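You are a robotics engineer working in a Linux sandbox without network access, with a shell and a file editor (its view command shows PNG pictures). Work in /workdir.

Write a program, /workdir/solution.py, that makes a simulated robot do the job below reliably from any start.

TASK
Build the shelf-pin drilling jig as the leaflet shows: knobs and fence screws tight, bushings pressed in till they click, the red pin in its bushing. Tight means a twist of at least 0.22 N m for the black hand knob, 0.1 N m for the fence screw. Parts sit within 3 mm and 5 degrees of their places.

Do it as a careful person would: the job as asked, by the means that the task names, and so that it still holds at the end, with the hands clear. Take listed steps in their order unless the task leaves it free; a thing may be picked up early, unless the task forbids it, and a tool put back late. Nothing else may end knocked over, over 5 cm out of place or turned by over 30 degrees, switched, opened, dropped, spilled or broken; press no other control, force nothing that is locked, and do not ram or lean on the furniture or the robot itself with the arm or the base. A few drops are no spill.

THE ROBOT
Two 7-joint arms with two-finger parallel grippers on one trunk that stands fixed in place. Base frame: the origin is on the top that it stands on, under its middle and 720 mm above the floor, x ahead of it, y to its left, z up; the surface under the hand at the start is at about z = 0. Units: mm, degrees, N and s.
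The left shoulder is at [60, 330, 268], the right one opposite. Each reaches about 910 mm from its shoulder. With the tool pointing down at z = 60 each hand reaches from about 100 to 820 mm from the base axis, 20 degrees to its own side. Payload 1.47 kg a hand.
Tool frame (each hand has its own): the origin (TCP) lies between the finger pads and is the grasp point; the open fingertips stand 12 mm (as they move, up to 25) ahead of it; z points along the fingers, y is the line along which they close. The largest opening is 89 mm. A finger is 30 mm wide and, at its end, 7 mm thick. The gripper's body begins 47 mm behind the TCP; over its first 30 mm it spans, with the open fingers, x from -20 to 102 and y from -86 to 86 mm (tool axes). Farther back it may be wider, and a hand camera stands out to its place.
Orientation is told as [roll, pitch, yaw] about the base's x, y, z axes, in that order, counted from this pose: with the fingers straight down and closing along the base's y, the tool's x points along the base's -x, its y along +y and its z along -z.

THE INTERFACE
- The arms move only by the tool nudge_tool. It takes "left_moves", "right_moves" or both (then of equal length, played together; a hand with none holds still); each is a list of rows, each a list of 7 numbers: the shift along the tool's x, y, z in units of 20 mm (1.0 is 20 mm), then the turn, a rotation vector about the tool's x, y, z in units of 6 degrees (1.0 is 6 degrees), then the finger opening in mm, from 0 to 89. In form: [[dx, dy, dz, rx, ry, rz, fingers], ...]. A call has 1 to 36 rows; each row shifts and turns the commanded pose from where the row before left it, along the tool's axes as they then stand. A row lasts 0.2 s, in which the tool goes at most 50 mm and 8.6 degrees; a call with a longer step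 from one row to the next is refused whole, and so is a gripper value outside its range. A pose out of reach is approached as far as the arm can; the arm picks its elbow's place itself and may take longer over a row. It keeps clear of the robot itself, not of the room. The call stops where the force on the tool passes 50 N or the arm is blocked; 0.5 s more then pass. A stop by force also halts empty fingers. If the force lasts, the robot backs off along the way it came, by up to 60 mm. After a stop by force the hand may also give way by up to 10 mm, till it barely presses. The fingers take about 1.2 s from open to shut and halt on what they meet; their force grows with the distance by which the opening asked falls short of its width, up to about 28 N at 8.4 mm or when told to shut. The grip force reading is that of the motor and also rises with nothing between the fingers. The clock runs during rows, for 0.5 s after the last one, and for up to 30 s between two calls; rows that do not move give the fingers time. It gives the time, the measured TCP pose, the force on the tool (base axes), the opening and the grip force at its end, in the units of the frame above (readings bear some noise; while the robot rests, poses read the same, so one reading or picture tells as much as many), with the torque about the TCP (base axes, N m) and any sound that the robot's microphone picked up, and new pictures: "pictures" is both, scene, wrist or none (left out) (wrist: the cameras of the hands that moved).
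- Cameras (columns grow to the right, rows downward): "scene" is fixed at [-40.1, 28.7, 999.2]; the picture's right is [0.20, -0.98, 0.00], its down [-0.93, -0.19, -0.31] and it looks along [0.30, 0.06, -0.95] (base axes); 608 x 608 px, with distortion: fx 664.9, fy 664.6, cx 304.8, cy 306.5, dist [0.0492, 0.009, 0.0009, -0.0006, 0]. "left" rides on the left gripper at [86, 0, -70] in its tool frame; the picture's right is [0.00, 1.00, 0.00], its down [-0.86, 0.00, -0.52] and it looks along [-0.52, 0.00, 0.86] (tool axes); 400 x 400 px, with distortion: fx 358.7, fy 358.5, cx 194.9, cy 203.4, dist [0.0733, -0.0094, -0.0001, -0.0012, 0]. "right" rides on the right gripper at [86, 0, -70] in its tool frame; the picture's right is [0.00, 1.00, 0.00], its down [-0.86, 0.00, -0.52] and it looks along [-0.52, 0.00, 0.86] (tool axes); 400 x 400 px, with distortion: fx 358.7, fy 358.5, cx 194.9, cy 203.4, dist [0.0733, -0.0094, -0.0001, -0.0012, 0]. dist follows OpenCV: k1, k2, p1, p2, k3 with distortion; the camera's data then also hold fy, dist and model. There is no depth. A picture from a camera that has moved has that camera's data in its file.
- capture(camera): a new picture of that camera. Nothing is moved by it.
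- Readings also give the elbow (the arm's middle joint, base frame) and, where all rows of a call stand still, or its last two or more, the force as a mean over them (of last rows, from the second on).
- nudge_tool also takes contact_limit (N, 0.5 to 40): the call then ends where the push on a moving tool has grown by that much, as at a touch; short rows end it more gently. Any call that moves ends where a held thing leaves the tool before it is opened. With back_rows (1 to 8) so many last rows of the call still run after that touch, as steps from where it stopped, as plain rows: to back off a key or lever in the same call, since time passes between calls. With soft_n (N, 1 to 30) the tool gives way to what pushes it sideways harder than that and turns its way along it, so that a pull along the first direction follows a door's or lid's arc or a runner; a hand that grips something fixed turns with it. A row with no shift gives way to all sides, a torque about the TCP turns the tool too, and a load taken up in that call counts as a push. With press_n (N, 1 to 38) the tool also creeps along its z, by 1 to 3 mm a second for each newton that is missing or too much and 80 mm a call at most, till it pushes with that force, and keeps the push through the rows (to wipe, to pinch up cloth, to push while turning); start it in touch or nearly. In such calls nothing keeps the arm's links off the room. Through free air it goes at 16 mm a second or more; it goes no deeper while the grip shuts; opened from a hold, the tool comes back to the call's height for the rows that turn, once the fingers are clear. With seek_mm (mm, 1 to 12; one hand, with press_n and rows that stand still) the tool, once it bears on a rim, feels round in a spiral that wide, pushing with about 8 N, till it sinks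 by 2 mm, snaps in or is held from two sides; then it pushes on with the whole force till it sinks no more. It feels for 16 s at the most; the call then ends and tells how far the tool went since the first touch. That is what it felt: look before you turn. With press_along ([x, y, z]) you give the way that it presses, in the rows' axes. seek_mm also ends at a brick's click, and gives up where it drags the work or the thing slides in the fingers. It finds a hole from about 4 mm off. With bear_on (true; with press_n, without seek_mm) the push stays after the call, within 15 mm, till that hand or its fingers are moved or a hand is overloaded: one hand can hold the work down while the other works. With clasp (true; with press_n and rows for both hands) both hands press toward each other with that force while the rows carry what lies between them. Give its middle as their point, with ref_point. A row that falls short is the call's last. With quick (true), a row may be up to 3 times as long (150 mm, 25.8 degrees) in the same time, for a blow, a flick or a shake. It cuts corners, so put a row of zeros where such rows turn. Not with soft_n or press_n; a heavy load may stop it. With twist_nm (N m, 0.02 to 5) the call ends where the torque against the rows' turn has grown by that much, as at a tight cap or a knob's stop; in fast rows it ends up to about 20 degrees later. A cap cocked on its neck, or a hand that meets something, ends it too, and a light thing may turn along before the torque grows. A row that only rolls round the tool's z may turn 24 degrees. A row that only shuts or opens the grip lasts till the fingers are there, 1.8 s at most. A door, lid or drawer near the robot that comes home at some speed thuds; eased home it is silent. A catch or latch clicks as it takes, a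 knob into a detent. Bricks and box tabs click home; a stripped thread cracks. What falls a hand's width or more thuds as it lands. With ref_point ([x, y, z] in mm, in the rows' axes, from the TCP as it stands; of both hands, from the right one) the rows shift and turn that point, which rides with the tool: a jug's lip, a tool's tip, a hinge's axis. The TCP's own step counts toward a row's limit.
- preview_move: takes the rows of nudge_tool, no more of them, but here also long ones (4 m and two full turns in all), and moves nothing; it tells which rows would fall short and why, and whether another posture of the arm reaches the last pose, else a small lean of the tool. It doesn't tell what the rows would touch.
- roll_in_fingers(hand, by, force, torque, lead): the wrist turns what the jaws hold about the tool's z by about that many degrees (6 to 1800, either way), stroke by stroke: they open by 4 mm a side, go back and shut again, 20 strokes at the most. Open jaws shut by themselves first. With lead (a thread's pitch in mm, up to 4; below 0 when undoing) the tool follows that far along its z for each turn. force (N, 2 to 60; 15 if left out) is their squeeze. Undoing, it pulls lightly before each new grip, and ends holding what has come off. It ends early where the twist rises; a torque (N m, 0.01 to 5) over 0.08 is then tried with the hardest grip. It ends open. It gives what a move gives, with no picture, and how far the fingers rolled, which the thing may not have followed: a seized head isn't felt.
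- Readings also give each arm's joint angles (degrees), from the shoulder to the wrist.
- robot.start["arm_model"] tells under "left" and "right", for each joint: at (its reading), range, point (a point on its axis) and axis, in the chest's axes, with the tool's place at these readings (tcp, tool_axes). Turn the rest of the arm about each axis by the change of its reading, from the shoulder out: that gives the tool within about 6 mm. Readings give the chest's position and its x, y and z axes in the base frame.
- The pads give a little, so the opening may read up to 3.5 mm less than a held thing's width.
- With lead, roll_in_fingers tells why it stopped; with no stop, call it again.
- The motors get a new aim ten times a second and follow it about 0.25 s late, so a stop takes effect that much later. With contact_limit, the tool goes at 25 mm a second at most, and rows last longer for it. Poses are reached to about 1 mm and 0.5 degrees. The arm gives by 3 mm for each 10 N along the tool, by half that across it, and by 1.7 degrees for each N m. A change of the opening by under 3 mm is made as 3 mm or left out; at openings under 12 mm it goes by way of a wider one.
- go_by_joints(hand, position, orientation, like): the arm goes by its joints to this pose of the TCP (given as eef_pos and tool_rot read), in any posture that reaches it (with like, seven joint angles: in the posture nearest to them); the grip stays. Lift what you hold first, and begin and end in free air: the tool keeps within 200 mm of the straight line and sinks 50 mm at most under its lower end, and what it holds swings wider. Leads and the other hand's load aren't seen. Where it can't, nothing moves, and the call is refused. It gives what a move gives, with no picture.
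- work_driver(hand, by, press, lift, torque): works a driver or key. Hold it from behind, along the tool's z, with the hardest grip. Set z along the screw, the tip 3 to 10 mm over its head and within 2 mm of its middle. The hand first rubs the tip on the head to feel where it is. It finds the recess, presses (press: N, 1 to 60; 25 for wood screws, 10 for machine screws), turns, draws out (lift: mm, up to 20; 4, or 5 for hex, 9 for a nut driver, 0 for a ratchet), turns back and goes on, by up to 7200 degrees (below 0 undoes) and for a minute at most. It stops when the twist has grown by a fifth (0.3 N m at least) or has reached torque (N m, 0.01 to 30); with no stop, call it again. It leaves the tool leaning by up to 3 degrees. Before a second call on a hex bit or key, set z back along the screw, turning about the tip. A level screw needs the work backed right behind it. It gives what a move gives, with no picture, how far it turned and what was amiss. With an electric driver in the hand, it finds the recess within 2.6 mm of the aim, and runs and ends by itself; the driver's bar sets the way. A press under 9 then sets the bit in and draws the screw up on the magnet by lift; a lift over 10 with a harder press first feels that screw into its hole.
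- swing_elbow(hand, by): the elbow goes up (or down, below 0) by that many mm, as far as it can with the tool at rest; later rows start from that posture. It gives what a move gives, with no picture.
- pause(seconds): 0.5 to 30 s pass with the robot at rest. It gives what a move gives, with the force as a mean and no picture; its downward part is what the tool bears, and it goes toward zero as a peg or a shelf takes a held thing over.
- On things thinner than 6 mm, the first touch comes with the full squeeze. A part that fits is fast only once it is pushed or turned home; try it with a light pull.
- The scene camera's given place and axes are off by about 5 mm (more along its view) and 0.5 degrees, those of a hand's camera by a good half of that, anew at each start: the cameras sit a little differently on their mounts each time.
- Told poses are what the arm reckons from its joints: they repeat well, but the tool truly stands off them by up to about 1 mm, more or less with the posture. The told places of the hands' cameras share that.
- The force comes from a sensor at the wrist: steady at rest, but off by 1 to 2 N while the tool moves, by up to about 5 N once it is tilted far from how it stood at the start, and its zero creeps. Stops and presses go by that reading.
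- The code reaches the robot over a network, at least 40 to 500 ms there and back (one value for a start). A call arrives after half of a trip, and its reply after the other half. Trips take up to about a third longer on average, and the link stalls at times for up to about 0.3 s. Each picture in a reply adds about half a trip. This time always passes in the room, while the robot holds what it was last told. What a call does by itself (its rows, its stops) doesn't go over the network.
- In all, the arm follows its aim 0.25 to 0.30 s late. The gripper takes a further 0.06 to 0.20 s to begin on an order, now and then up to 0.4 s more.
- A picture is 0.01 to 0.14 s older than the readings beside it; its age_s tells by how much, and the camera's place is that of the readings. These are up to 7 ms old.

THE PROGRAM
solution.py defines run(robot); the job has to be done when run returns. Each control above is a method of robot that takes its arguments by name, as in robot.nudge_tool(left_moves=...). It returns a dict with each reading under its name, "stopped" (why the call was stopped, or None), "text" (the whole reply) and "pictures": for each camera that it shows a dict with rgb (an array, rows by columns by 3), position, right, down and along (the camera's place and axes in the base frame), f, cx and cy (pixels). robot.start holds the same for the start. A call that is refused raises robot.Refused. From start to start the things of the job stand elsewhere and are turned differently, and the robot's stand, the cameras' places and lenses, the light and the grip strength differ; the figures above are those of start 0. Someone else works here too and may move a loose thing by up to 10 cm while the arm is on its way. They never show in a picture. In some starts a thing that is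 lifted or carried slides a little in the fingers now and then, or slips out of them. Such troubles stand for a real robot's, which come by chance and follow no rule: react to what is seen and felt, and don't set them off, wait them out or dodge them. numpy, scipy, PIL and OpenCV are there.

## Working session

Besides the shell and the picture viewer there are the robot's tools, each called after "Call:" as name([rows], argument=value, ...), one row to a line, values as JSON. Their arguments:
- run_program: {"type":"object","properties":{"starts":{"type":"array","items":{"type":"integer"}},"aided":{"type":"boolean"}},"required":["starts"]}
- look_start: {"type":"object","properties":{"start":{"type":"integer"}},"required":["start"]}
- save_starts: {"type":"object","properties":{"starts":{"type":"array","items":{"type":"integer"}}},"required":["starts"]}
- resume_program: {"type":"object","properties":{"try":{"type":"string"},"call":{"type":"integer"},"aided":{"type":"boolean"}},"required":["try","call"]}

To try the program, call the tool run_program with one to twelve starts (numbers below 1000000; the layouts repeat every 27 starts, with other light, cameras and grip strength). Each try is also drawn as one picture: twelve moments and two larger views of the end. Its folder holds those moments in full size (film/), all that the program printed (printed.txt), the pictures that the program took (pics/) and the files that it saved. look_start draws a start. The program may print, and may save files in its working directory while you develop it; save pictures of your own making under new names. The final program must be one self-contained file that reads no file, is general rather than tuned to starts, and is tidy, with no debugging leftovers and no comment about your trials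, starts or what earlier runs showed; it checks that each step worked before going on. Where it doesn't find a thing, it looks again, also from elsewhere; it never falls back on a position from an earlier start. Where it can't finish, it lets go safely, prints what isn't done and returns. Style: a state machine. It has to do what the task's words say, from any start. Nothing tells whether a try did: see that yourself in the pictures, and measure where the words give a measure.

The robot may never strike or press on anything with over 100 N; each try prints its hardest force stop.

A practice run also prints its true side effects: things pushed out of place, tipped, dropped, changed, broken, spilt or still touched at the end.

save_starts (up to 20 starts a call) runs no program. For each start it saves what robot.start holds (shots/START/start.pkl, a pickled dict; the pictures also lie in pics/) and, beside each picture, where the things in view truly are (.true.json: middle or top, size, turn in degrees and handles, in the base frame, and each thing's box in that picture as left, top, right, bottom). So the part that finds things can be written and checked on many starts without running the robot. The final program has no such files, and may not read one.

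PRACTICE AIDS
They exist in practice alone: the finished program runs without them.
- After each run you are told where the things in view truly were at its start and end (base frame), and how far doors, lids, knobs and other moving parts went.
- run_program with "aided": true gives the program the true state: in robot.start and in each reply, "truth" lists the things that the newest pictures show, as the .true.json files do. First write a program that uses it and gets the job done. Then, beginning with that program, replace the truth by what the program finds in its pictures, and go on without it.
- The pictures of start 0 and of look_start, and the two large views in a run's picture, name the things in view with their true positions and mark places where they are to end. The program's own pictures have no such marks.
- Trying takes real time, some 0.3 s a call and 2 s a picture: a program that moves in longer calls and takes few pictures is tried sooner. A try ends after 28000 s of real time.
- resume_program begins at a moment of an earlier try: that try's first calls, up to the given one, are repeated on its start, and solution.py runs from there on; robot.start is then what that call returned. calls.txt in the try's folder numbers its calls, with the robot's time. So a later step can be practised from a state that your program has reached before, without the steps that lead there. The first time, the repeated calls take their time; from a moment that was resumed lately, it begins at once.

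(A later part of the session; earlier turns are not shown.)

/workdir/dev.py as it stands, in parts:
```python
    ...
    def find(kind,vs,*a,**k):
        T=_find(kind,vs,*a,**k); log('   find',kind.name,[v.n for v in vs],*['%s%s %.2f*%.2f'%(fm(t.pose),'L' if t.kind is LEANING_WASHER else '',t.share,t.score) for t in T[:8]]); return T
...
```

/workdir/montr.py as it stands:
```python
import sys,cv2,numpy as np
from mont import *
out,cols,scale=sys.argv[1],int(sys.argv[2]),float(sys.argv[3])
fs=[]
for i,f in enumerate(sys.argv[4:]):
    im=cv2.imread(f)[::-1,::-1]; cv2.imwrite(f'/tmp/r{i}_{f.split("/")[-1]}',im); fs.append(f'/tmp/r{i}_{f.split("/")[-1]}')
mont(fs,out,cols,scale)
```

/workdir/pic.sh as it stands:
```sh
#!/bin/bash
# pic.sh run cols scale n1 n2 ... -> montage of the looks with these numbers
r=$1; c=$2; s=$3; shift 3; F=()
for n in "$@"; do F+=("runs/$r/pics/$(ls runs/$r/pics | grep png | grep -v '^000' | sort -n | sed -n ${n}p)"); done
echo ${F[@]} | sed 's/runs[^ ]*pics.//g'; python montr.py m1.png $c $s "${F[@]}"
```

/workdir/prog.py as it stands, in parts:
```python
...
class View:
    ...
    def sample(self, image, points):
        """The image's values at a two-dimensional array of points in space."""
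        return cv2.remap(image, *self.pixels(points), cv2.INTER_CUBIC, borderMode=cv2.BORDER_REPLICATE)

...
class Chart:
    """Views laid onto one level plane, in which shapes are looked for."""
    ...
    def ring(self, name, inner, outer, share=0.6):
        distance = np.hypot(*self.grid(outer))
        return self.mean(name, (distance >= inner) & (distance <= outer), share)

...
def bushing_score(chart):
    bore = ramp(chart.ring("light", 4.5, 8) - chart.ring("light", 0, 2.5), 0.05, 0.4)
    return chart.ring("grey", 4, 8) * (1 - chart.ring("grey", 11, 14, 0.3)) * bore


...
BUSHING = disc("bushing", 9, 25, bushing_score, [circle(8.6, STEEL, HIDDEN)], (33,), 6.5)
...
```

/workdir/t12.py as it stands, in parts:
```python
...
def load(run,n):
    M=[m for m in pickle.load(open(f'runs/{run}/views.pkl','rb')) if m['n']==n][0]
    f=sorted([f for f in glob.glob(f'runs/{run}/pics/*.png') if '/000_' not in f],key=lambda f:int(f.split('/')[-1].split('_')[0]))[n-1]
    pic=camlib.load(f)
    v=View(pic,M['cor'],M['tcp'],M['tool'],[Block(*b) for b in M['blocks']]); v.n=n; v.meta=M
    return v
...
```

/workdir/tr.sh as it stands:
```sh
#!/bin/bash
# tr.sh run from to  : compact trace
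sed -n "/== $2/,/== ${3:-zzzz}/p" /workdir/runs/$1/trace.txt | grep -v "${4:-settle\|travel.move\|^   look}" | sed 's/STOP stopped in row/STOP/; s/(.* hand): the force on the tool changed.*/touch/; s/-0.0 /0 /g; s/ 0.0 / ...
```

```bash
cd /workdir && sed -n 278,366p src/f_build.py; cat src/d_kinds.py src/c_edges.py
```

```text
                tray = self.tray.measured(views, 3)
                self.tray.pose = tray.pose if tray.share > 0.6 else self.tray.pose
            if kind is DRIVER or thing.is_round:
                found = find(kind, views, thing.pose[:2], 15, self.pegs, 0.55)
            else:
                found = [seen for seen in [thing.measured(views, 6)] if seen.share > 0.55]
            self.things.remove(thing)
            if not found:
                raise Trouble(f"the {kind.name} is not where it was")
            before, thing = thing, found[0]
            self.things.insert(0, thing)
            earlier, (_, yaw) = yaw, self.grip_pose(hand, thing)
            if apart(thing.pose, before.pose) < 10 and abs(yaw - earlier) < 25:
                break
        return thing

    def fetch(self, hand, kind):
        """Finds a thing of this kind and takes it."""
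        self.use(hand, 2 * kind.size[0] + (26 if kind is DRIVER else 11))
        if kind is WASHER:
            self.fetch_washer(hand)
        else:
            thing = self.examine(hand, kind)
            self.take(hand, thing, *self.grip_pose(hand, thing))

    def take(self, hand, thing, place, yaw):
        """Grips a thing from above and lifts it clear."""
        kind, (x, y, heading, top) = thing.kind, thing.pose
        hand.settle((*place[:2], top + 10 + fingertips(hand.opening)), yaw)
        if hand.slide(place[2], 2, 3):
            raise Trouble(f"the fingers do not get round the {kind.name}")
        hand.grip(0)
        if abs(hand.width - 2 * kind.size[0]) > 2.5:
            raise Trouble(f"the fingers missed the {kind.name}")
        self.things.remove(thing)
        offset = hand.tool.T @ ((x, y, top) - hand.tcp) * (1, 0, 1)
        hand.load = Load(kind, offset, heading - yaw, hand.tcp, yaw)
        hand.slide(hand.aim[2] + (90 if kind is DRIVER else 25), 4)
        self.check_load(hand)

    @staticmethod
    def check_load(hand):
        if abs(hand.width - 2 * hand.load.kind.size[0]) > 2.5:
            name, hand.load = hand.load.kind.name, None
            raise Trouble(f"the {name} is lost")

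    @staticmethod
    def let_go(hand, height=LOW):
        kind, hand.load = hand.load.kind, None
        hand.grip(2 * kind.size[0] + (26 if kind is DRIVER else 9))
        hand.slide(hand.aim[2] + 20, 8)
        hand.slide(max(height, hand.aim[2]), 30)

    # ------------------------------------------------------------ washers that are off their pegs

    def fetch_washer(self, hand):
        """A flat washer is too thin to pinch: it is pushed out over a corner of the tray and taken there."""
        for _ in range(12):
            hand.opening = 34
            washer = self.examine(hand, WASHER)
            if washer.pose[3] == PEG_TOP:
                return self.take(hand, washer, *self.grip_pose(hand, washer))
            corner = self.corner(hand)
            inward, aside = turn(corner[2])[:2, :2].T @ (washer.pose[:2] - corner[:2])
            if washer.kind is LEANING_WASHER:
                self.take(hand, washer, *self.grip_pose(hand, washer))
                self.lay_flat(hand, spot(corner, 18, 0))
            elif inward < 7.5 and abs(aside) < 4:
                return self.take(hand, washer, *self.corner_grip(hand, corner)[:2])
            else:
                self.push(hand, washer, spot(corner, 6, 0))
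        raise Trouble("the washer does not get to the tray's corner")

    def corner(self, hand):
        """The roomier of the tray's corners by the pegs, with the heading that points into the tray."""
        pose, (width, length, _) = self.tray.pose, PARTS_TRAY.size
        corners = [(*spot(pose, -width, -sign * length), pose[2] + 45 * sign) for sign in (1, -1)]
        return max(corners, key=lambda corner: self.corner_grip(hand, corner)[2])

    def corner_grip(self, hand, corner):
        place = np.array([*spot(corner, -4.2, 0), PARTS_TRAY.size[2] - 3.3 + fingertips(24)])
        washers = [thing for thing in self.things if thing.kind.size == WASHER.size]
        return place, *self.roomiest_yaw(hand, [place], corner[2] + HALF_TURNS, 34, [self.tray, *washers])

    def lay_flat(self, hand, place):
        """Puts down on the tray a washer that is held aslant."""
        top = PARTS_TRAY.size[2] + WASHER.size[2]
        self.travel(hand, (*place, top + 40), ALONG)
        hand.slide(top + 2 - hand.load.offset[2], 1, 1.5)


# ---------------------------------------------------------------- the things of the job

# size: half width, half length and height. tops: the heights at which its top may be met.
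# bite: how far below its top the fingertips take it.
Kind = namedtuple("Kind", "name size outlines search tops bite")


def board(name, size, colour, outlines, bite=0):
    return Kind(name, size, outlines, partial(find_board, size, colour), (size[2],), bite)


def disc(name, radius, height, score, outlines, tops, bite):
    return Kind(name, (radius, radius, height), outlines, partial(find_round, score), tops, bite)


def holes(radius, ys, x=0, depth=0):
    return [circle(-radius, BRIGHT, centre=(x, y, -depth)) for y in ys]


BASE = board("base", (55, 146, BASE_TOP), "other",
             [rectangle((55, 146), BRIGHT, HIDDEN, 0.4), *holes(3.5, SCREW_YS, FENCE_X, 4)])
BASE_CLOSE_UP = [rectangle((55, 146), BRIGHT, 0, 0.4), *BASE.outlines[1:]]
BAR = board("guide bar", (18, 143, 18), "red",
            [rectangle((18, 143), RED, 18, 0.1), *holes(6.2, BUSHING_YS), *holes(4.4, STUD_YS)], 14)
FENCE = board("fence", (10, 100, 20), "other", [rectangle((10, 100), BRIGHT, HIDDEN, 0.3), *holes(3.3, SCREW_YS)], 12)
BUSHING_TRAY = board("bushing tray", (45, 72.5, 24), "other", [rectangle((45, 72.5), BRIGHT, HIDDEN, 0.3)])
PARTS_TRAY = board("parts tray", (45, 72.5, 18), "other", [rectangle((45, 72.5), BRIGHT, HIDDEN, 0.3)])
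SPACER = disc("spacer", 14, 20, spacer_score, [circle(13.7, BLUE, HIDDEN), circle(-4.6, BLUE)], (20,), 14)
WASHER = disc("washer", 12, 2, washer_score, [circle(11.7, STEEL, 0.3)], (20, PEG_TOP, 2), 5)
LEANING_WASHER = WASHER._replace(name="leaning washer", outlines=[circle(11.7, STEEL, 0.3, tilt=29)], tops=(25.4,))
KNOB = disc("knob", 17, 22.5, knob_score, [circle(7.6, BRIGHT), circle(-4.4, BRIGHT)], (22.5,), 13.5)
BUSHING = disc("bushing", 9, 25, bushing_score, [circle(8.6, STEEL, HIDDEN)], (33,), 6.5)
PIN = disc("pin", 9, 47, pin_score, [circle(9, RED, 13.5, (0, 0, -1.5))], (49,), 13)
SCREW = disc("screw", 5.4, 34, screw_score, [circle(5.3, STEEL, HIDDEN, (0, 0, -0.5))], (38,), 7)
DRIVER = Kind("driver", (21, 21, 220), [rectangle((20, 20), ORANGE, HIDDEN)], find_driver, (DRIVER_TOP,), 49.5)


class Thing:
    """A thing of some kind at some pose. Its colours fit by `score`, and this `share` of its edges shows."""

    def __init__(self, kind, pose, score=1.0, share=1.0):
        self.kind, self.pose, self.score, self.share = kind, np.array(pose, float), score, share

    @property
    def is_round(self):
        return self.kind.size[0] == self.kind.size[1] and self.kind is not DRIVER

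    @property
    def blocks(self):
        size = self.kind.size
        return post(self.pose, self.pose[3], size[0], size[2]) if self.is_round else [box(self.pose, size)]

    def measured(self, views, reach=4, blocks=()):
        pose, share = fit(views, self.kind.outlines, self.pose, reach, blocks, (1, 1, not self.is_round, 0))
        return Thing(self.kind, pose, self.score, share)


def find(kind, views, centre, half, pegs=(), least=0.5):
    """The things of this kind that the views show round this place, best first."""
    guesses = [Thing(kind, *guess) for top in kind.tops for guess in kind.search(views, centre, half, top)]
    things = [guess.measured(views, 5) for guess in guesses]
    if kind is WASHER:
        things += [leaning_washer(views, guess, peg) for guess in guesses for peg in pegs
                   if 8 < apart(guess.pose, peg) < 24]
    found = []
    for thing in sorted(things, key=lambda thing: -thing.share * thing.score):
        if thing.share > least and all(apart(thing.pose, other.pose) > 1.7 * kind.size[0] for other in found):
            found.append(thing)
    return found


def leaning_washer(views, washer, peg):
    """The washer, taken to lean with its high edge on this peg."""
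    for reach in (5, 2):
        pose = (*washer.pose[:2], bearing(peg, washer.pose), *LEANING_WASHER.tops)
        washer = Thing(LEANING_WASHER, pose, washer.score).measured(views, reach)
    return washer


# ---------------------------------------------------------------- measuring things by their edges

# An outline lies in a thing's own axes, heights counted from its top. Its mix of red, green and blue
# falls along its normals. Where it faces the camera, the edge that shows lies lower by `drop`.
Outline = namedtuple("Outline", "points normals mix drop")
BRIGHT, RED, BLUE, STEEL, ORANGE = (1, 0, 0), (1, -1.7, 0), (-0.5, -0.5, 1), (-0.7, 0, 1), (1, 0, -2)
HIDDEN = np.nan


def circle(radius, mix, drop=0, centre=(0, 0, 0), tilt=0):
    """A round outline; with a radius below zero, that of a hole."""
    angles = np.linspace(0, 2 * np.pi, max(16, int(4 * abs(radius))), endpoint=False)
    normals = np.c_[np.cos(angles), np.sin(angles), 0 * angles]
    normals = Rotation.from_euler("y", tilt, degrees=True).apply(normals)
    return Outline(centre + radius * normals, normals, mix, drop)


def rectangle(size, mix, drop=0, shrink=0):
    points, normals = [], []
    for axis, sign in ((0, 1), (0, -1), (1, 1), (1, -1)):
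        normal, half = sign * np.eye(3)[axis], size[1 - axis]
        for along in np.linspace(3 - half, half - 3, max(8, int(half / 2))):
            points.append(normal * (size[axis] - shrink) + along * np.eye(3)[1 - axis])
            normals.append(normal)
    return Outline(np.array(points), np.array(normals), mix, drop)


def edge_offsets(view, mix, points, normals, reach):
    """How far along each normal the mix falls most steeply; NaN where there is no clear edge."""
    steps = np.arange(-reach - 0.4, reach + 0.5, 0.2)
    lines = points[:, None] + steps[:, None] * normals[:, None]
    sideways = np.cross(normals, (0, 0, 0.5))[:, None]
    light = sum(view.sample(view.linear, lines + k * sideways) for k in (-1, 0, 1)) / 3
    fall = -gaussian_filter1d(light @ mix, 1.5, axis=1, order=1, mode="nearest") / 0.2
    rows, peak = np.arange(len(points)), fall[:, 2:-2].argmax(1) + 2
    before, most, after = (fall[rows, peak + k] for k in (-1, 0, 1))
    clear = (most >= np.maximum(before, after)) & (most > 0.05 * (light[rows, peak] @ np.abs(mix)) + 0.002)
    return np.where(clear, steps[peak] + 0.1 * (before - after) / np.minimum(before - 2 * most + after, -1e-9), np.nan)


def edge_equations(view, outlines, pose, reach, blocks):
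    """One row for each edge point in sight: how the pose and the camera's mount move it, and its offset."""
    origin, rows = np.array([pose[0], pose[1], pose[3]]), [np.zeros((0, 11))]
    coarse = max(1, np.linalg.norm(view.eye - origin) / 220)
    for points, normals, mix, drop in outlines:
        points, normals = origin + points @ turn(pose[2]).T, normals @ turn(pose[2]).T
        facing = ((view.eye - points) * normals).sum(1) > 0
        points[facing, 2] -= drop
        use = np.isfinite(points[:, 2])
        use[use] = view.sees(points[use], blocks)
        if use.any():
            points, normals = points[use], normals[use]
            rays = points - view.eye
            across = np.cross(np.cross(normals, (0, 0, 1)), rays)
            across /= (across * normals).sum(1, keepdims=True)
            rows.append(np.c_[across[:, :2], np.radians(np.cross(points - origin, across)[:, 2]), across[:, 2],
                              -across @ view.axes, -np.cross(rays, across) @ view.axes,
                              edge_offsets(view, np.array(mix, float), points, normals, reach * coarse)])
    return np.vstack(rows) / coarse


def fit(views, outlines, pose, reach=4, blocks=(), free=(1, 1, 0, 0)):
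    """Moves the pose's free figures till the outlines lie on the edges; also gives the share that does."""
    pose, prior = np.array(pose, float), np.where(free, 0.05, 1e9)
    for span in (reach, max(reach / 2, 1.5), 1.5, 1.0):
        rows = np.vstack([edge_equations(view, outlines, pose, span, blocks) for view in views])
        found = rows[np.isfinite(rows[:, -1])]
        if len(found) < 8:
            return pose, 0.0
        shift, rest = robust_solve(found[:, :4], found[:, -1], prior, span / 3)
        pose += shift * free
    return pose, np.sum(abs(rest) < 0.5) / len(rows)


def fit_mount(views, things):
    """The correction of a camera's mount under which all views agree on where the things lie."""
    correction, poses = np.zeros(6), np.array([pose for _, pose in things], float)
    for span in (8, 6, 4, 2, 1.2, 1.2):
        rows = []
        for view in views:
            view.remount(correction)
            for k, (outlines, _) in enumerate(things):
                own = edge_equations(view, outlines, poses[k], span, ())
                rows.append(np.c_[np.kron(np.eye(len(things))[k], own[:, :3]), own[:, 4:]])
        rows = np.vstack(rows)
        found = rows[np.isfinite(rows[:, -1])]
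        shift, rest = robust_solve(found[:, :-1], found[:, -1], np.full(found.shape[1] - 1, 1e-3), span / 4)
        poses[:, :3] += shift[:-6].reshape(-1, 3)
        correction += shift[-6:]
    return correction, np.sum(abs(rest) < 0.5) / max(len(rows), 1)
```

```bash
cd /workdir && cat src/b_view.py; ls runs | tail -5
```

```text
# ---------------------------------------------------------------- pictures

class View:
    """A wrist picture with the camera's pose, the tool's pose and what stands in front of the lens."""

    def __init__(self, picture, correction, tcp, tool, blocks):
        self.picture, self.tcp, self.tool, self.blocks = picture, tcp, tool, list(blocks)
        self.rgb = np.asarray(picture["rgb"], np.float32) / 255
        self.linear = self.rgb ** 2.2
        self.remount(correction)

    def remount(self, correction):
        """Shifts and turns the told camera pose, in the camera's own axes."""
        told = camera_axes(self.picture)
        self.eye = np.array(self.picture["position"], float) + told @ correction[:3]
        self.axes = told @ Rotation.from_rotvec(correction[3:]).as_matrix()

    def pixels(self, points):
        lens = self.picture
        ahead = (points - self.eye) @ self.axes
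        x, y = (np.clip(ahead[..., k] / np.maximum(ahead[..., 2], 1), -1.5, 1.5) for k in (0, 1))
        k1, k2, p1, p2, k3 = lens.get("dist", [0] * 5)
        r2 = x * x + y * y
        radial = 1 + r2 * (k1 + r2 * (k2 + r2 * k3))
        u = lens["f"] * (x * radial + 2 * p1 * x * y + p2 * (r2 + 2 * x * x)) + lens["cx"]
        v = lens.get("fy", lens["f"]) * (y * radial + p1 * (r2 + 2 * y * y) + 2 * p2 * x * y) + lens["cy"]
        return u.astype(np.float32), v.astype(np.float32)

    def sample(self, image, points):
        """The image's values at a two-dimensional array of points in space."""
        return cv2.remap(image, *self.pixels(points), cv2.INTER_CUBIC, borderMode=cv2.BORDER_REPLICATE)

    def sees(self, points, blocks=()):
        """Which points lie in the picture with nothing known in front of them."""
        u, v = self.pixels(points)
        rows, columns = self.rgb.shape[:2]
        clear = (u > 4) & (v > 4) & (u < columns - 5) & (v < rows - 5)
        for origin, axes, low, high in (*self.blocks, *blocks):
            start, ray = (self.eye - origin) @ axes, (points - self.eye) @ axes + 1e-9
            first, second = (low - start) / ray, (high - start) / ray
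            enter, leave = np.minimum(first, second).max(-1), np.maximum(first, second).min(-1)
            clear &= ~((enter < leave) & (enter > 0) & (enter < 0.98))
        return clear

    @cached_property
    def colours(self):
        """For each pixel, how much it looks like each of the colours of the job."""
        red, green, blue = cv2.split(cv2.GaussianBlur(self.rgb, (0, 0), 0.7))

        def lead(one, other):
            return (one - other) / (one + other + 0.04)

        is_blue = ramp(lead(blue, green), 0.06, 0.14) * ramp(lead(blue, red), 0.15, 0.3)
        is_table = ramp(lead(green, red), 0.03, 0.08) * ramp(lead(green, blue), -0.08, -0.02)
        is_red = ramp(lead(red, green), 0.15, 0.26)
        is_wood = ramp(lead(red, blue), 0.05, 0.12) * (1 - is_table)
        other = (1 - is_table) * (1 - is_blue) * (1 - is_red)
        return {"table": is_table, "blue": is_blue, "red": is_red, "other": other,
                "wood": is_wood * (1 - is_red), "grey": other * (1 - is_wood),
                "orange": ramp(lead(red, blue), 0.33, 0.45) * ramp(lead(red, green), 0.1, 0.16),
                "light": np.log(red + green + 0.1)}


def camera_axes(picture):
    axes = np.array([picture["right"], picture["down"], picture["along"]], float).T
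    return Rotation.from_matrix(axes).as_matrix()


# ---------------------------------------------------------------- finding things by their colours

class Chart:
    """Views laid onto one level plane, in which shapes are looked for."""

    def __init__(self, views, centre, half, height, step):
        half = np.broadcast_to(half, 2)
        self.xs, self.ys = (centre[k] + np.arange(-half[k], half[k] + step / 2, step) for k in (0, 1))
        self.points = np.stack(np.broadcast_arrays(self.xs[:, None], self.ys, float(height)), -1)
        self.step, self.views, self.maps = step, views, {}
        self.seen = [view.sees(self.points).astype(np.float32) for view in views]
        self.count = sum(self.seen)

    def colour(self, name):
        if name not in self.maps:
            self.maps[name] = sum(seen * view.sample(view.colours[name], self.points)
                                  for view, seen in zip(self.views, self.seen))
        return self.maps[name]

    def grid(self, radius, heading=0):
        """The x and y, in axes of this heading, of the cells round a point."""
        ruler = np.arange(-(radius // self.step), radius // self.step + 1) * self.step
        return np.einsum("ji,jkl->ikl", turn(heading)[:2, :2], np.meshgrid(ruler, ruler, indexing="ij"))

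    def mean(self, name, shape, share=0.6):
        """A colour's mean over the shape laid at each point; NaN where too little of it is seen."""
        kernel = shape.astype(np.float32) / shape.sum()
        total, count, seen = (cv2.filter2D(image, -1, kernel, borderType=cv2.BORDER_CONSTANT)
                              for image in (self.colour(name), self.count, np.sign(self.count)))
        return np.where(seen > share, total / np.maximum(count, 1e-3), np.nan)

    def ring(self, name, inner, outer, share=0.6):
        distance = np.hypot(*self.grid(outer))
        return self.mean(name, (distance >= inner) & (distance <= outer), share)

    def peaks(self, scores, floor, spacing, half, headings=(0,)):
        """The poses near the middle at which the scores, one for each heading, peak, and those scores."""
        scores = np.nan_to_num(scores, nan=-1)
        score, middle = scores.max(0), (self.xs.mean(), self.ys.mean())
        rows, columns = np.nonzero((score == maximum_filter(score, int(2 * spacing / self.step) | 1)) & (score > floor))
        found = []
        for row, column in sorted(zip(rows, columns), key=lambda cell: -score[cell]):
            x, y, top = self.points[row, column]
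            if np.all(np.abs(np.subtract((x, y), middle)) <= half) and all(apart((x, y), o) > spacing for o, _ in found):
                found.append(((x, y, headings[scores[:, row, column].argmax()], top), min(1, score[row, column])))
        return found


def find_board(size, colour, views, centre, half, top):
    """Poses at which a rectangle of this colour lies by itself, best first."""
    chart = Chart(views, centre, np.add(half, size[1] + 20), top, 3)
    headings, scores = np.arange(-45, 46, 3), []
    for heading in headings:
        across, along = (abs(ruler) - extent for ruler, extent in zip(chart.grid(np.hypot(*size[:2]) + 20, heading), size))
        inside, rim = (across < 0) & (along < 0), (np.maximum(across, along) > -8)
        beside = np.minimum(1, chart.mean(colour, (across > 1) & (across < 14) & (along < 0), 0.3))
        beyond = np.nan_to_num(chart.mean(colour, (along > 1) & (along < 14) & (across < 0), 0.2), nan=0.5)
        body = np.minimum(chart.mean(colour, inside), chart.mean(colour, inside & rim, 0.4))
        scores.append(body * (1 - beside) ** 1.5 * (1 - 0.4 * beyond))
    return chart.peaks(scores, 0.25, 25, half, headings)[:5]


def find_round(score, views, centre, half, top):
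    """Poses at which the top of a round thing shows, best first."""
    chart = Chart(views, centre, np.add(half, 35), top, 1)
    return chart.peaks([score(chart)], 0.4, 12, half)[:12]


def find_driver(views, centre, half, top):
    """Poses at which a cross lies on top of an upright orange body."""
    chart, *lower = (Chart(views, centre, np.add(half, 35), top - depth, 1.5) for depth in (0, 30, 60))
    cross = ramp(chart.ring("light", 9, 15) - chart.ring("light", 0, 4.5), 0.0, 0.15)
    body = ramp(sum(level.ring("orange", 10, 20, 0.3) for level in lower), 0.3, 0.9)
    face = chart.ring("wood", 9, 17) + chart.ring("red", 9, 17)
    free = ramp(chart.ring("table", 28, 34, 0.3) + chart.ring("grey", 28, 34, 0.3), 0.0, 0.3)
    return [((x, y, heading, top), score) for (x, y, _, _), score in chart.peaks([cross * body * face * free], 0.3, 12, half)[:3]
            for heading in range(-36, 37, 12)]


def find_leaflet(views, centre, half):
    """The block of the leaflet, which leans back from the line where it meets the table."""
    chart = Chart(views, centre, np.add(half, (90, LEAFLET_HALF + 40)), 0, 4)
    headings, scores = np.arange(-30, 31, 3), []
    for heading in headings:
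        back, along = chart.grid(LEAFLET_HALF + 40, heading)
        beyond = abs(along) - LEAFLET_HALF
        paper = np.min([chart.mean("other", (back > 0) & (back < 60) & (abs(along - middle) < 70), 0.3)
                        for middle in (-140, 0, 140)], 0)
        before = chart.mean("table", (back < 0) & (back > -10) & (beyond < 0), 0.4)
        beside = chart.mean("table", (back > 0) & (back < 20) & (beyond > 0) & (beyond < 30), 0.2)
        scores.append(paper ** 2 * before * (1 + np.nan_to_num(beside, nan=0.5)) / 2)
    return [Block(np.array([x, y, 0]), turn(heading) @ turn(LEAFLET_LEAN, "y"),
                  np.array([0, -LEAFLET_HALF - 8, -40]), np.array([80, LEAFLET_HALF + 8, LEAFLET_LENGTH]))
            for (x, y, heading, _), _ in chart.peaks(scores, 0.2, 40, half, headings)[:1]]


def spacer_score(chart):
    hole = ramp(chart.ring("light", 6, 12) - chart.ring("light", 0, 3), 0.0, 0.3)
    return chart.ring("blue", 6, 13) * (1 - chart.ring("blue", 22, 30, 0.3)) * (0.5 + 0.5 * hole)


def washer_score(chart):
    return chart.ring("grey", 6, 10) * (1 - chart.ring("grey", 14, 18, 0.3))


def knob_score(chart):
    brass = chart.ring("light", 4.5, 7)
    star = ramp(brass - chart.ring("light", 9, 13), 0.2, 0.7)
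    bore = ramp(brass - chart.ring("light", 0, 3), 0.1, 0.5)
    return star * bore * chart.ring("grey", 9, 13) * ramp(chart.ring("table", 20, 30, 0.3), 0.1, 0.3)


def bushing_score(chart):
    bore = ramp(chart.ring("light", 4.5, 8) - chart.ring("light", 0, 2.5), 0.05, 0.4)
    return chart.ring("grey", 4, 8) * (1 - chart.ring("grey", 11, 14, 0.3)) * bore


def pin_score(chart):
    return chart.ring("red", 5, 8.5) * (1 - chart.ring("red", 10.5, 13, 0.3)) * 1.3


def screw_score(chart):
    return chart.ring("grey", 0, 5) * (1 - chart.ring("grey", 6.5, 9, 0.3))
026_start31
027_start31
027_start40
028_start31
028_start40
```

```bash
cd /workdir && ./tr.sh 028_start40 "press in bushing 1" zzzz "move.follow" | head -60; echo ......; ./tr.sh 028_start31 "press in bushing 1" zzzz "nothing" | cut -c1-140 | head -130
```

```text
== press in bushing 1 call 731 t 1279.8
      T jig spacer [247.0, -66.0, 28.0] -65.0 0
      T fender washer [247.0, -66.0, 57.0] -61.0 0
      T black hand knob [251.0, 185.0, 69.0] -158.0 0
   look 119
   look 120
   find bushing [119, 120]
!! press in bushing 1 Trouble('the bushing is not where it was')
#737 1290 l free_hands.grip [253.5 265.3 108.0] [-0.2 0.1 -90.1] F[-0.1 -0.5 0.4] w 38.8  
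#738 1292 l glide.follow [253.8 265.4 160.2] [0 0 -90.1] F[0 -0.2 0.0] w 38.8  
   look 121
   look 122
   look 123
   look 124
   look 125
   look 126
   find fence [123, 124] [437.9 30.3 3.3 20.0] 1.00*0.76 [494.8 -12.6 0.4 20.0] 0.51*0.71 [224.8 24.9 -1.3 20.0] 0.79*0.28
   find bushing [121, 122, 123, 124] [253.6 265.5 0 33.0] 0.98*1.00 [305.6 365.6 0 33.0] 0.97*0.98 [253.5 315.9 0 33.0] 0.94*1.00 [253.6 365.8 0 33.0]
   find pin [125, 126] [306.0 -243.3 0 49.0] 0.96*0.95
   find screw [125, 126] [306.0 -193.3 0 38.0] 0.95*0.85 [306.5 -143.1 0 38.0] 0.91*0.87 [256.8 -219.8 0 38.0] 0.57*0.65 [258.3 -160.7 0 38.0] 0.45*0.
   find driver [125, 126] [403.3 -198.6 -0.5 226.0] 0.84*1.00
== press in bushing 1 call 751 t 1311.6
   look 127
   look 128
   find bushing [127, 128]
!! press in bushing 1 Trouble('the bushing is not where it was')
#757 1329 l free_hands.grip [254.2 264.7 107.8] [0.1 0 -89.9] F[-0.4 -0.3 0.3] w 39.2  
#758 1331 l glide.follow [253.7 264.7 160.2] [0.2 0 -89.8] F[-0.2 -0.4 0.0] w 39.2  
   look 129
   look 130
   look 131
   look 132
   look 133
   look 134
   find fence [131, 132] [438.0 30.5 3.2 20.0] 1.00*0.69 [226.1 109.0 -1.1 20.0] 0.91*0.63 [224.2 -13.5 -0.7 20.0] 0.85*0.50 [495.2 -18.5 0.2 20.0] 0.
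   find bushing [129, 130, 131, 132] [305.2 315.0 0 33.0] 1.00*0.96 [253.2 315.5 0 33.0] 0.97*0.99 [253.3 365.3 0 33.0] 0.97*0.97 [305.3 365.4 0 33.0]
   find pin [133, 134] [305.8 -243.4 0 49.0] 0.92*0.94
   find screw [133, 134] [306.0 -193.5 0 38.0] 1.00*0.85 [306.0 -143.4 0 38.0] 0.77*0.88 [254.9 -220.6 0 38.0] 0.50*0.60 [254.8 -161.9 0 38.0] 0.55*0.
   find driver [133, 134] [401.0 -198.0 -0.9 226.0] 0.95*1.00
== press in bushing 1 call 771 t 1350.0
   look 135
   look 136
   find bushing [135, 136]
!! press in bushing 1 Trouble('the bushing is not where it was')
#777 1368 l free_hands.grip [306.1 314.1 107.5] [0.1 0.1 -90.0] F[-0.1 -0.1 0.2] Tz0.02 w 38.4  
#778 1370 l glide.follow [305.5 314.3 160.1] [0.1 0 -89.9] F[0 -0.3 0.0] w 38.8  
   look 137
   look 138
   look 139
   look 140
   look 141
   look 142
   find fence [139, 140] [438.0 30.6 3.2 20.0] 1.00*0.76 [225.3 15.2 -0.7 20.0] 0.78*0.29
   find bushing [137, 138, 139, 140] [253.6 315.6 0 33.0] 1.00*0.99 [253.5 365.8 0 33.0] 1.00*0.98 [253.3 265.7 0 33.0] 0.97*1.00 [305.4 315.4 0 33.0]
   find pin [141, 142] [305.7 -243.7 0 49.0] 0.93*1.00
   find screw [141, 142] [306.3 -143.6 0 38.0] 0.86*0.86 [306.0 -193.4 0 38.0] 0.77*0.87 [255.8 -221.8 0 38.0] 0.55*0.64 [256.5 -163.2 0 38.0] 0.48*0.
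   find driver [141, 142] [402.8 -198.6 0.2 226.0] 0.61*1.00
== press in bushing 1 call 791 t 1388.1
   look 143
   look 144
......
== press in bushing 1 call 397 t 716.2
#398 720 r move.follow [300.9 -539.3 319.9] [-0.1 0 -90.1] F[0 0.1 -0.8] w 0  
#399 724 l move.follow [255.4 315.2 160.0] [-0.3 0.1 -89.9] F[0.4 0.4 0.2] w 28.9  
   look 59
#401 725 l move.follow [255.8 316.0 108.0] [0 0.1 -89.9] F[0.4 0.3 0.1] w 28.9  
   look 60
   find bushing [59, 60] [255.9 315.8 0 33.0] 0.92*1.00
#403 728 l move.follow [255.3 315.0 68.2] [0 0.2 -90.0] F[0.6 0.2 0.3] Tz-0.02 w 28.9  
#404 729 l take.settle [255.0 315.9 68.2] [0.1 0.1 -89.9] F[0.5 0.1 0.0] w 28.9  
#405 731 l glide.follow [255.3 315.7 51.2] [0.1 -0.3 -90.0] F[0.5 0.4 0.1] w 28.9  
#406 733 l take.grip [255.2 315.6 51.2] [0.1 -0.3 -90.0] F[0.4 0.2 0.1] Tz-0.02 w 18.0  
#407 735 l glide.follow [255.2 315.8 77.2] [0.2 -0.3 -90.0] F[0.2 0.3 -0.4] w 18.0  
#408 738 l move.follow [196.8 -67.2 159.3] [-0.1 0.2 -90.0] F[0.3 0.6 -0.6] Tz-0.02 w 18.0  
      T drill bushing [197.0, -68.0, 129.0] -90.0 0
   look 61
   fit sight_jig [61] [218.55 13.12 0.32 18.00] d [-1.20 0.71 0.19] 0.99
   fit bushing/carry_to [61] [197.39 -67.24 0.00 141.10] d [0.26 -0.50 0.00] 1.00
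   fit carry_to [61] [197.58 -67.98 0.32 56.00] d [0.59 -0.98 0.00] 1.00
#410 740 l move.follow [196.4 -67.8 105.1] [0 0 -90.0] F[0.5 0.2 -0.4] w 18.0  
#411 743 l glide.follow [196.8 -68.3 97.5] [0.1 0 -89.9] F[0.7 0.4 0.0] w 18.0 STOP 13 touch
#412 744 l glide.follow [196.4 -67.7 100.6] [0 0 -90.0] F[0.6 0.2 -0.1] w 18.0  
#413 746 l move.follow [197.7 -67.5 100.3] [0 0 -89.9] F[0.2 0.2 -0.2] Tz-0.02 w 18.0  
#414 748 l glide.follow [197.3 -67.8 93.3] [0 0 -90.0] F[0.5 -0.4 -0.2] w 18.0  
#415 750 l glide.follow [197.3 -68.0 84.3] [0 0 -89.9] F[0.3 0 0.8] w 18.0 STOP 5 touch
#416 751 l let_go.grip [197.3 -68.0 84.3] [0 0 -89.9] F[0.3 0.1 0.2] w 26.9  
#417 752 l glide.follow [197.4 -67.9 104.1] [0.1 0 -90.0] F[0.6 0.1 0.2] w 26.9  
#418 753 l glide.follow [197.4 -67.8 103.9] [0 0 -89.9] F[0.6 0 0.1] w 26.9  
#419 754 l move.follow [197.0 -66.5 104.0] [0 0 -89.9] F[0.8 0 0.1] Tz-0.02 w 0  
#420 755 l press.grip [197.0 -66.6 104.1] [0 0 -89.9] F[0.7 0.1 -0.1] w 0  
#421 759 l glide.follow [196.1 -66.7 90.2] [0 0.1 -90.0] F[0.5 0.3 0.6] w 0 STOP 18 touch
#422 763 l glide.follow [196.5 -67.6 89.2] [-0.1 0.1 -90.0] F[0.4 0.1 0.5] w 0 STOP 17 touch
#423 764 l glide.follow [196.8 -66.6 159.9] [-0.1 0 -90.0] F[0.7 0.2 0.4] Tz-0.02 w 0  
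== press in bushing 2 call 423 t 764.4
#424 770 l move.follow [296.2 540.1 318.5] [-0.2 0.1 -90.0] F[0 0.1 -0.1] w 0  
#425 776 r move.follow [206.3 305.8 318.8] [0 0.1 -70.3] F[-0.2 0.1 -0.1] Tz-0.02 w 28.9  
!! press in bushing 2 OutOfReach('the right hand did not get to its place')
#426 782 r move.follow [297.8 -540.3 322.1] [0.1 -0.2 -90.0] F[0.1 0.1 -0.6] Tz-0.02 w 28.9  
#427 784 l move.follow [240.3 318.6 320.0] [0.1 -0.2 -89.6] F[0.4 0.3 0.1] w 88.7  
      T jig spacer [197.0, 136.0, 28.0] -99.0 0
      T drill bushing [197.0, -69.0, 53.0] -90.0 0
   look 62
#429 786 l move.follow [340.7 319.2 320.6] [0.2 0 -90.1] F[0 0.2 -0.1] w 88.7  
   look 63
#431 789 l move.follow [342.0 109.0 320.7] [0.2 0 -90.1] F[0.4 0.3 0.2] Tz-0.02 w 88.7  
   look 64
#433 791 l move.follow [271.2 108.8 320.6] [0 -0.2 -90.0] F[0.3 0.3 0.2] Tz-0.02 w 88.7  
   look 65
#435 794 l move.follow [298.6 540.3 319.8] [0 -0.2 -90.0] F[0.4 0.4 0.3] w 88.7  
#436 797 r move.follow [323.7 -210.5 321.4] [0.1 -0.1 -90.1] F[0.2 0.1 -0.4] Tz-0.02 w 88.4  
   look 66
#438 799 r move.follow [223.6 -240.9 320.2] [0.2 -0.1 -90.1] F[0.3 0 -0.4] Tz-0.02 w 88.4  
   look 67
   find fence [64, 65] [396.9 10.7 3.9 20.0] 1.00*0.70 [443.8 -17.4 0.7 20.0] 0.48*0.56 [174.4 76.6 0.5 20.0] 0.91*0.28
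   find bushing [62, 63, 64, 65] [204.3 266.2 0 33.0] 0.94*1.00 [203.9 316.0 0 33.0] 0.86*1.00 [204.8 216.3 0 33.0] 0.83*1.00 [256.9 216.7 0
   find pin [66, 67] [256.4 -294.2 0 49.0] 0.94*0.98
   find screw [66, 67] [257.2 -244.0 0 38.0] 0.77*0.84 [206.9 -213.6 0 38.0] 0.86*0.74 [257.3 -194.1 0 38.0] 0.64*0.89 [207.1 -272.3 0 38.0]
   find driver [66, 67] [359.3 -245.4 25.9 226.0] 0.90*1.00
== press in bushing 2 call 439 t 799.3
#440 810 r move.follow [298.9 -539.6 319.8] [-0.1 0.3 -90.0] F[0.3 0.2 -0.3] Tz-0.02 w 88.4  
#441 816 l move.follow [204.4 266.4 159.6] [-0.1 0.1 -89.9] F[0.4 0.6 0.1] w 28.9  
   look 68
#443 818 l move.follow [203.7 266.8 107.7] [-0.1 0.1 -89.9] F[0.3 0.5 0.1] w 28.9  
   look 69
   find bushing [68, 69] [204.3 266.1 0 33.0] 0.94*1.00
#445 820 l move.follow [206.0 265.4 68.9] [-0.1 0.2 -89.9] F[0.2 0.5 0.2] w 28.9  
#446 820 l take.settle [206.1 265.5 68.9] [-0.1 0.2 -89.9] F[0.3 0.4 0.1] w 28.9  
#447 821 l take.settle [206.2 265.6 68.9] [-0.5 0 -89.9] F[0.2 0.4 0.1] w 28.9  
#448 822 l take.settle [206.2 265.6 68.9] [-0.5 0 -89.9] F[0.1 0.5 0.1] w 28.9  
#449 824 l glide.follow [208.0 265.0 60.2] [-0.7 0.3 -89.9] F[0.2 0.1 0.1] w 28.9  
!! press in bushing 2 OutOfReach('the left hand did not get to its place')
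#450 825 l free_hands.grip [208.0 265.0 60.2] [-0.7 0.3 -89.9] F[0.3 0.3 0.2] w 38.8  
#451 828 l glide.follow [207.7 264.8 160.7] [-0.7 0.3 -89.9] F[0.1 0.5 0.1] w 38.8  
#452 830 l move.follow [276.7 371.2 320.1] [0.1 0.1 -90.0] F[0.2 0.2 0.3] Tz-0.02 w 88.4  
   look 70
#454 832 l move.follow [377.2 371.0 319.5] [-0.2 0.1 -90.0] F[0.2 0.4 0.0] w 88.4  
   look 71
#456 835 l move.follow [376.9 160.9 320.0] [-0.1 0.1 -90.0] F[0.2 0.5 0.3] Tz-0.02 w 88.4  
   look 72
#458 837 l move.follow [307.5 161.1 319.6] [-0.1 0.1 -90.0] F[0.3 0.4 -0.1] w 88.4  
   look 73
#460 840 l move.follow [299.9 539.5 318.5] [0.1 -0.3 -90.1] F[0.3 0.3 0.1] w 88.4  
#461 843 r move.follow [358.9 -158.3 319.2] [-0.2 0 -90.0] F[0.3 -0.1 -0.7] Tz-0.02 w 88.4  
   look 74
#463 845 r move.follow [259.6 -189.6 319.3] [-0.2 0 -90.0] F[0.2 -0.2 -0.5] Tz-0.02 w 88.4  
   look 75
   find fence [72, 73] [397.3 10.6 3.9 20.0] 0.99*0.74 [444.2 -16.6 0.7 20.0] 0.47*0.67 [266.2 -30.0 0.4 20.0] 0.51*0.26 [265.3 83.6 0.5 20.
   find bushing [70, 71, 72, 73] [204.2 315.8 0 33.0] 0.97*1.00 [204.6 266.0 0 33.0] 0.94*1.00 [204.5 215.7 0 33.0] 0.92*1.00 [256.6 266.8 0
   find pin [74, 75] [256.5 -293.7 0 49.0] 0.93*0.93 [205.7 -98.9 0 49.0] 0.78*0.69 [206.6 -124.5 0 49.0] 0.61*0.62
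   find screw [74, 75] [256.8 -193.9 0 38.0] 0.90*0.85 [256.8 -244.0 0 38.0] 0.86*0.82 [207.9 -270.0 0 38.0] 0.57*0.58 [207.7 -212.4 0 38.0]
   find driver [74, 75] [360.1 -244.2 25.6 226.0] 0.90*1.00
== press in bushing 2 call 464 t 845.3
#465 857 r move.follow [203.4 306.5 317.8] [0.3 -0.1 -99.7] F[0.6 -0.4 -0.5] Tz-0.02 w 28.9  
!! press in bushing 2 OutOfReach('the right hand did not get to its place')
#466 863 r move.follow [298.4 -540.4 318.6] [-0.2 0.2 -90.1] F[0.3 -0.3 -0.5] Tz-0.02 w 28.9  
#467 865 l move.follow [213.0 366.1 319.5] [0.1 0 -90.2] F[0.1 0.4 0.0] w 88.4  
   look 76
#469 867 l move.follow [312.9 366.0 319.2] [0.1 -0.1 -90.2] F[0.1 0.2 -0.1] w 88.4  
   look 77
#471 869 l move.follow [314.3 155.9 319.6] [-0.3 -0.1 -89.8] F[0.2 0.5 0.2] w 88.4  
   look 78
#473 871 l move.follow [245.1 155.1 319.3] [0.2 0.1 -89.8] F[0.1 0.2 0.1] w 88.4  
   look 79
#475 874 l move.follow [299.4 540.7 319.5] [-0.2 0 -90.0] F[0 0.3 0.0] Tz-0.02 w 88.4  
#476 878 r move.follow [296.0 -163.9 320.4] [-0.2 -0.2 -90.1] F[0.1 -0.3 -0.5] Tz-0.02 w 88.7  
   look 80
#478 880 r move.follow [196.7 -194.8 319.6] [0 0 -90.1] F[0.3 -0.1 -0.6] Tz-0.02 w 88.7  
   look 81
   find fence [78, 79] [397.3 10.9 4.0 20.0] 0.93*0.63 [174.6 67.2 0.4 20.0] 0.89*0.45 [444.8 -40.7 0.9 20.0] 0.56*0.49
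   find bushing [76, 77, 78, 79] [204.7 266.8 0 33.0] 0.92*1.00 [256.5 267.2 0 33.0] 0.88*1.00 [204.2 316.0 0 33.0] 0.77*1.00 [203.9 216.2 0
   find pin [80, 81] [256.4 -293.5 0 49.0] 0.94*0.95
   find screw [80, 81] [256.5 -193.7 0 38.0] 0.86*0.87 [256.7 -243.6 0 38.0] 0.86*0.81 [206.4 -211.8 0 38.0] 0.41*0.55 [207.4 -270.7 0 38.0]
   find driver [80, 81] [358.7 -244.4 25.8 226.0] 0.93*1.00
== press in bushing 2 call 479 t 879.7
#480 892 r move.follow [299.2 -539.5 319.2] [0 -0.1 -90.1] F[0.2 0 -0.4] Tz-0.02 w 88.7  
#481 899 l move.follow [203.3 266.9 159.7] [0.1 0.1 -90.0] F[0.1 0.3 0.1] w 29.2  
   look 82
#483 900 l move.follow [204.3 267.4 107.9] [0.1 0.1 -90.0] F[-0.1 0.3 0.1] w 29.2  
   look 83
   find bushing [82, 83] [204.2 265.9 0 33.0] 0.83*1.00
#485 902 l move.follow [205.2 265.8 72.6] [-0.2 -0.1 -90.0] F[0.3 0.4 -0.1] w 29.2  
#486 903 l take.settle [205.0 266.2 70.7] [-0.2 0.1 -90.0] F[0.1 0.4 -0.1] w 29.2  
#487 904 l take.settle [205.1 266.1 70.8] [-0.2 0.1 -90.0] F[0 0.5 0.1] w 29.2  
#488 905 l take.settle [205.7 265.1 69.6] [-0.2 0.2 -90.0] F[0.1 0.2 0.2] w 29.2  
#489 906 l glide.follow [205.4 264.8 66.3] [-0.4 0.5 -90.0] F[0.1 0.3 0.1] w 29.2  
!! press in bushing 2 OutOfReach('the left hand did not get to its place')
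#490 907 l free_hands.grip [205.4 264.8 66.3] [-0.4 0.5 -90.1] F[0.2 0.2 0.2] w 39.1  
#491 910 l glide.follow [205.5 265.0 158.9] [-0.6 0.3 -90.1] F[0.2 0.5 0.2] w 39.1  
#492 912 l move.follow [258.7 321.0 319.3] [-0.2 -0.2 -90.0] F[-0.4 0.5 -0.2] w 88.7  
   look 84
#494 914 l move.follow [358.2 321.2 319.9] [0.2 0 -90.1] F[0.2 0.3 -0.2] w 88.7  
```

```bash
cd /workdir && grep "^#422\|^#421" runs/028_start31/trace.txt; ./pic.sh 028_start40 4 0.8 119 120 127 128; cat t12.py; cat dbg.py
```

```text
#421 759 l glide.follow [196.1 -66.7 90.2] [0.0 0.1 -90.0] F[0.5 0.3 0.6] Tz-0.01 w 0.0 STOP stopped in row 18 (left hand): the force on the tool changed by as much as was asked; the commanded pose now lies on the row's line, as far along as t 
#422 763 l glide.follow [196.5 -67.6 89.2] [-0.1 0.1 -90.0] F[0.4 0.1 0.5] Tz-0.01 w 0.0 STOP stopped in row 17 (left hand): the force on the tool changed by as much as was asked; the commanded pose now lies on the row's line, as far along as t snap
793_left.png 795_left.png 813_left.png 815_left.png
import pickle,json,glob,sys,cv2,numpy as np
from prog import *
import camlib
def load(run,n):
    M=[m for m in pickle.load(open(f'runs/{run}/views.pkl','rb')) if m['n']==n][0]
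    f=sorted([f for f in glob.glob(f'runs/{run}/pics/*.png') if '/000_' not in f],key=lambda f:int(f.split('/')[-1].split('_')[0]))[n-1]
    pic=camlib.load(f)
    v=View(pic,M['cor'],M['tcp'],M['tool'],[Block(*b) for b in M['blocks']]); v.n=n; v.meta=M
    return v
if __name__=='__main__':
    ims=[]
    for run,n in (('022_start40',34),('022_start40',33),('022_start31',46)):
        v=load(run,n)
        ys,zs=np.meshgrid(np.arange(-50,50,0.2),np.arange(-25,32,0.2))
        P=v.tcp+np.stack([0*ys+15,ys,zs],-1)@v.tool.T
        im=(np.clip(v.sample(v.rgb,P),0,1)**0.55*255).astype(np.uint8).copy()
        for y in range(-50,50,10): cv2.line(im,((y+50)*5,0),((y+50)*5,8),(255,255,0),1); cv2.putText(im,str(y),((y+50)*5,18),0,0.35,(255,255,0))
        for z in range(-20,32,10): cv2.line(im,(0,(z+25)*5),(500,(z+25)*5),(255,0,0),1); cv2.putText(im,str(z),(2,(z+25)*5-2),0,0.35,(255,255,0))
        ims.append(im); print(v.meta['width'])
    cv2.imwrite('m1.png',np.hstack(ims)[...,::-1])
def overlay(v,outlines,pose,half=32,scale=4,centre=None):
    o=np.array([pose[0],pose[1],pose[3]]); u0,v0=v.pixels(o[None] if centre is None else np.array([centre])); u0,v0=float(u0[0]),float(v0[0])
    M=np.array([[-scale,0,scale*(u0+half)],[0,-scale,scale*(v0+half)]],float)
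    im=cv2.warpAffine(np.ascontiguousarray(v.picture['rgb']),M,(int(2*half*scale),)*2,flags=cv2.INTER_CUBIC)
    for P,N,mix,drop in outlines:
        P=o+P@turn(pose[2]).T; N=N@turn(pose[2]).T; f=((v.eye-P)*N).sum(1)>0; P[f,2]-=drop; k=np.isfinite(P[:,2]); P,N=P[k],N[k]; k=v.sees(P); P,N=P[k],N[k]
        if not len(P): continue
        t=edge_offsets(v,np.array(mix,float),P,N,1.0)
        for (a,b),tt in zip(np.c_[v.pixels(P)],t):
            q=M@[a,b,1]; cv2.circle(im,(int(q[0]*16),int(q[1]*16)),16,(0,255,0) if abs(tt)<0.5 else (255,0,255),-1,cv2.LINE_AA,4)
    return im
```

View /workdir/m1.png

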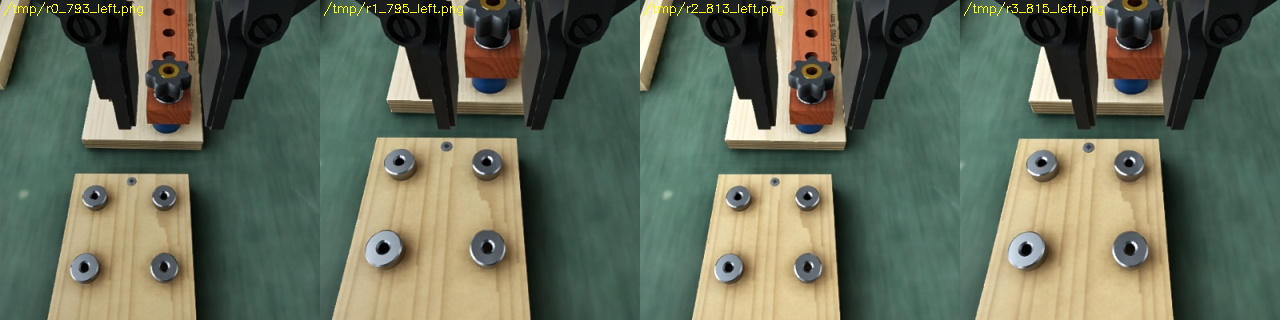

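```bash
cd /workdir && cat > t16.py <<'E'
from t12 import *
for ns,c in (((119,120),(253.5,265.5)),((127,128),(253.6,265.5)),((135,136),(305.2,315))):
    V=[load('028_start40',n) for n in ns]
    ch=Chart(V,c,50,33,1); k=(50,50)
    print(ch.ring("light",4.5,8)[k],ch.ring("light",0,2.5)[k],ch.ring("grey",4,8)[k],ch.ring("grey",11,14,0.3)[k],ch.ring("wood",4,8)[k],ch.ring("blue",4,8)[k],ch.ring("table",4,8)[k],np.nanmax(bushing_score(ch)[40:60,40:60]))
    for v in V:
        P=np.array([[[c[0]+6*np.cos(a),c[1]+6*np.sin(a),33] for a in np.arange(0,6.2,0.8)]]); print((v.sample(v.rgb,P)[0]*255).astype(int).tolist())
    print([(t.pose,t.share,t.score) for t in find(BUSHING,V,c,15,(),0.0)])
E
python t16.py
```

```text
-0.2866761 -1.478043 0.8875065 -1.1280662e-05 0.009367126 -5.7495426e-21 0.10312641 0.89312804
[[78, 84, 90], [76, 83, 88], [75, 82, 87], [77, 83, 89], [78, 84, 90], [79, 86, 91], [82, 89, 95], [77, 83, 88]]
[[71, 79, 84], [73, 80, 86], [73, 79, 85], [77, 84, 89], [88, 95, 102], [75, 81, 88], [75, 81, 87], [73, 80, 85]]
[(array([257.4015474 , 268.88566696,   0.        ,  33.        ]), np.float64(0.3888888888888889), np.float32(0.89312804))]
-0.16509509 -1.3392291 0.8934563 4.888555e-06 0.013806549 6.6900814e-09 0.092737146 0.90373623
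[[90, 97, 102], [91, 99, 106], [93, 100, 107], [94, 101, 108], [95, 102, 110], [94, 101, 107], [97, 104, 111], [91, 98, 104]]
[[79, 86, 92], [80, 88, 96], [79, 86, 92], [85, 91, 98], [97, 105, 113], [84, 92, 99], [80, 87, 94], [80, 87, 94]]
[(array([256.75142386, 269.21417773,   0.        ,  33.        ]), np.float64(0.3055555555555556), np.float32(0.90373623))]
-0.23985457 -1.1585206 0.8745995 -0.00069502427 0.05384658 6.1043517e-07 0.07155334 0.9244611
[[83, 88, 94], [85, 91, 97], [87, 92, 97], [85, 90, 97], [86, 92, 98], [86, 92, 97], [86, 90, 95], [84, 91, 97]]
[[76, 82, 88], [77, 83, 89], [78, 84, 90], [76, 84, 90], [87, 95, 102], [74, 81, 86], [71, 78, 83], [73, 78, 85]]
[(array([309.74924235, 318.19142668,   0.        ,  33.        ]), np.float64(0.3888888888888889), np.float32(0.9244611))]
```

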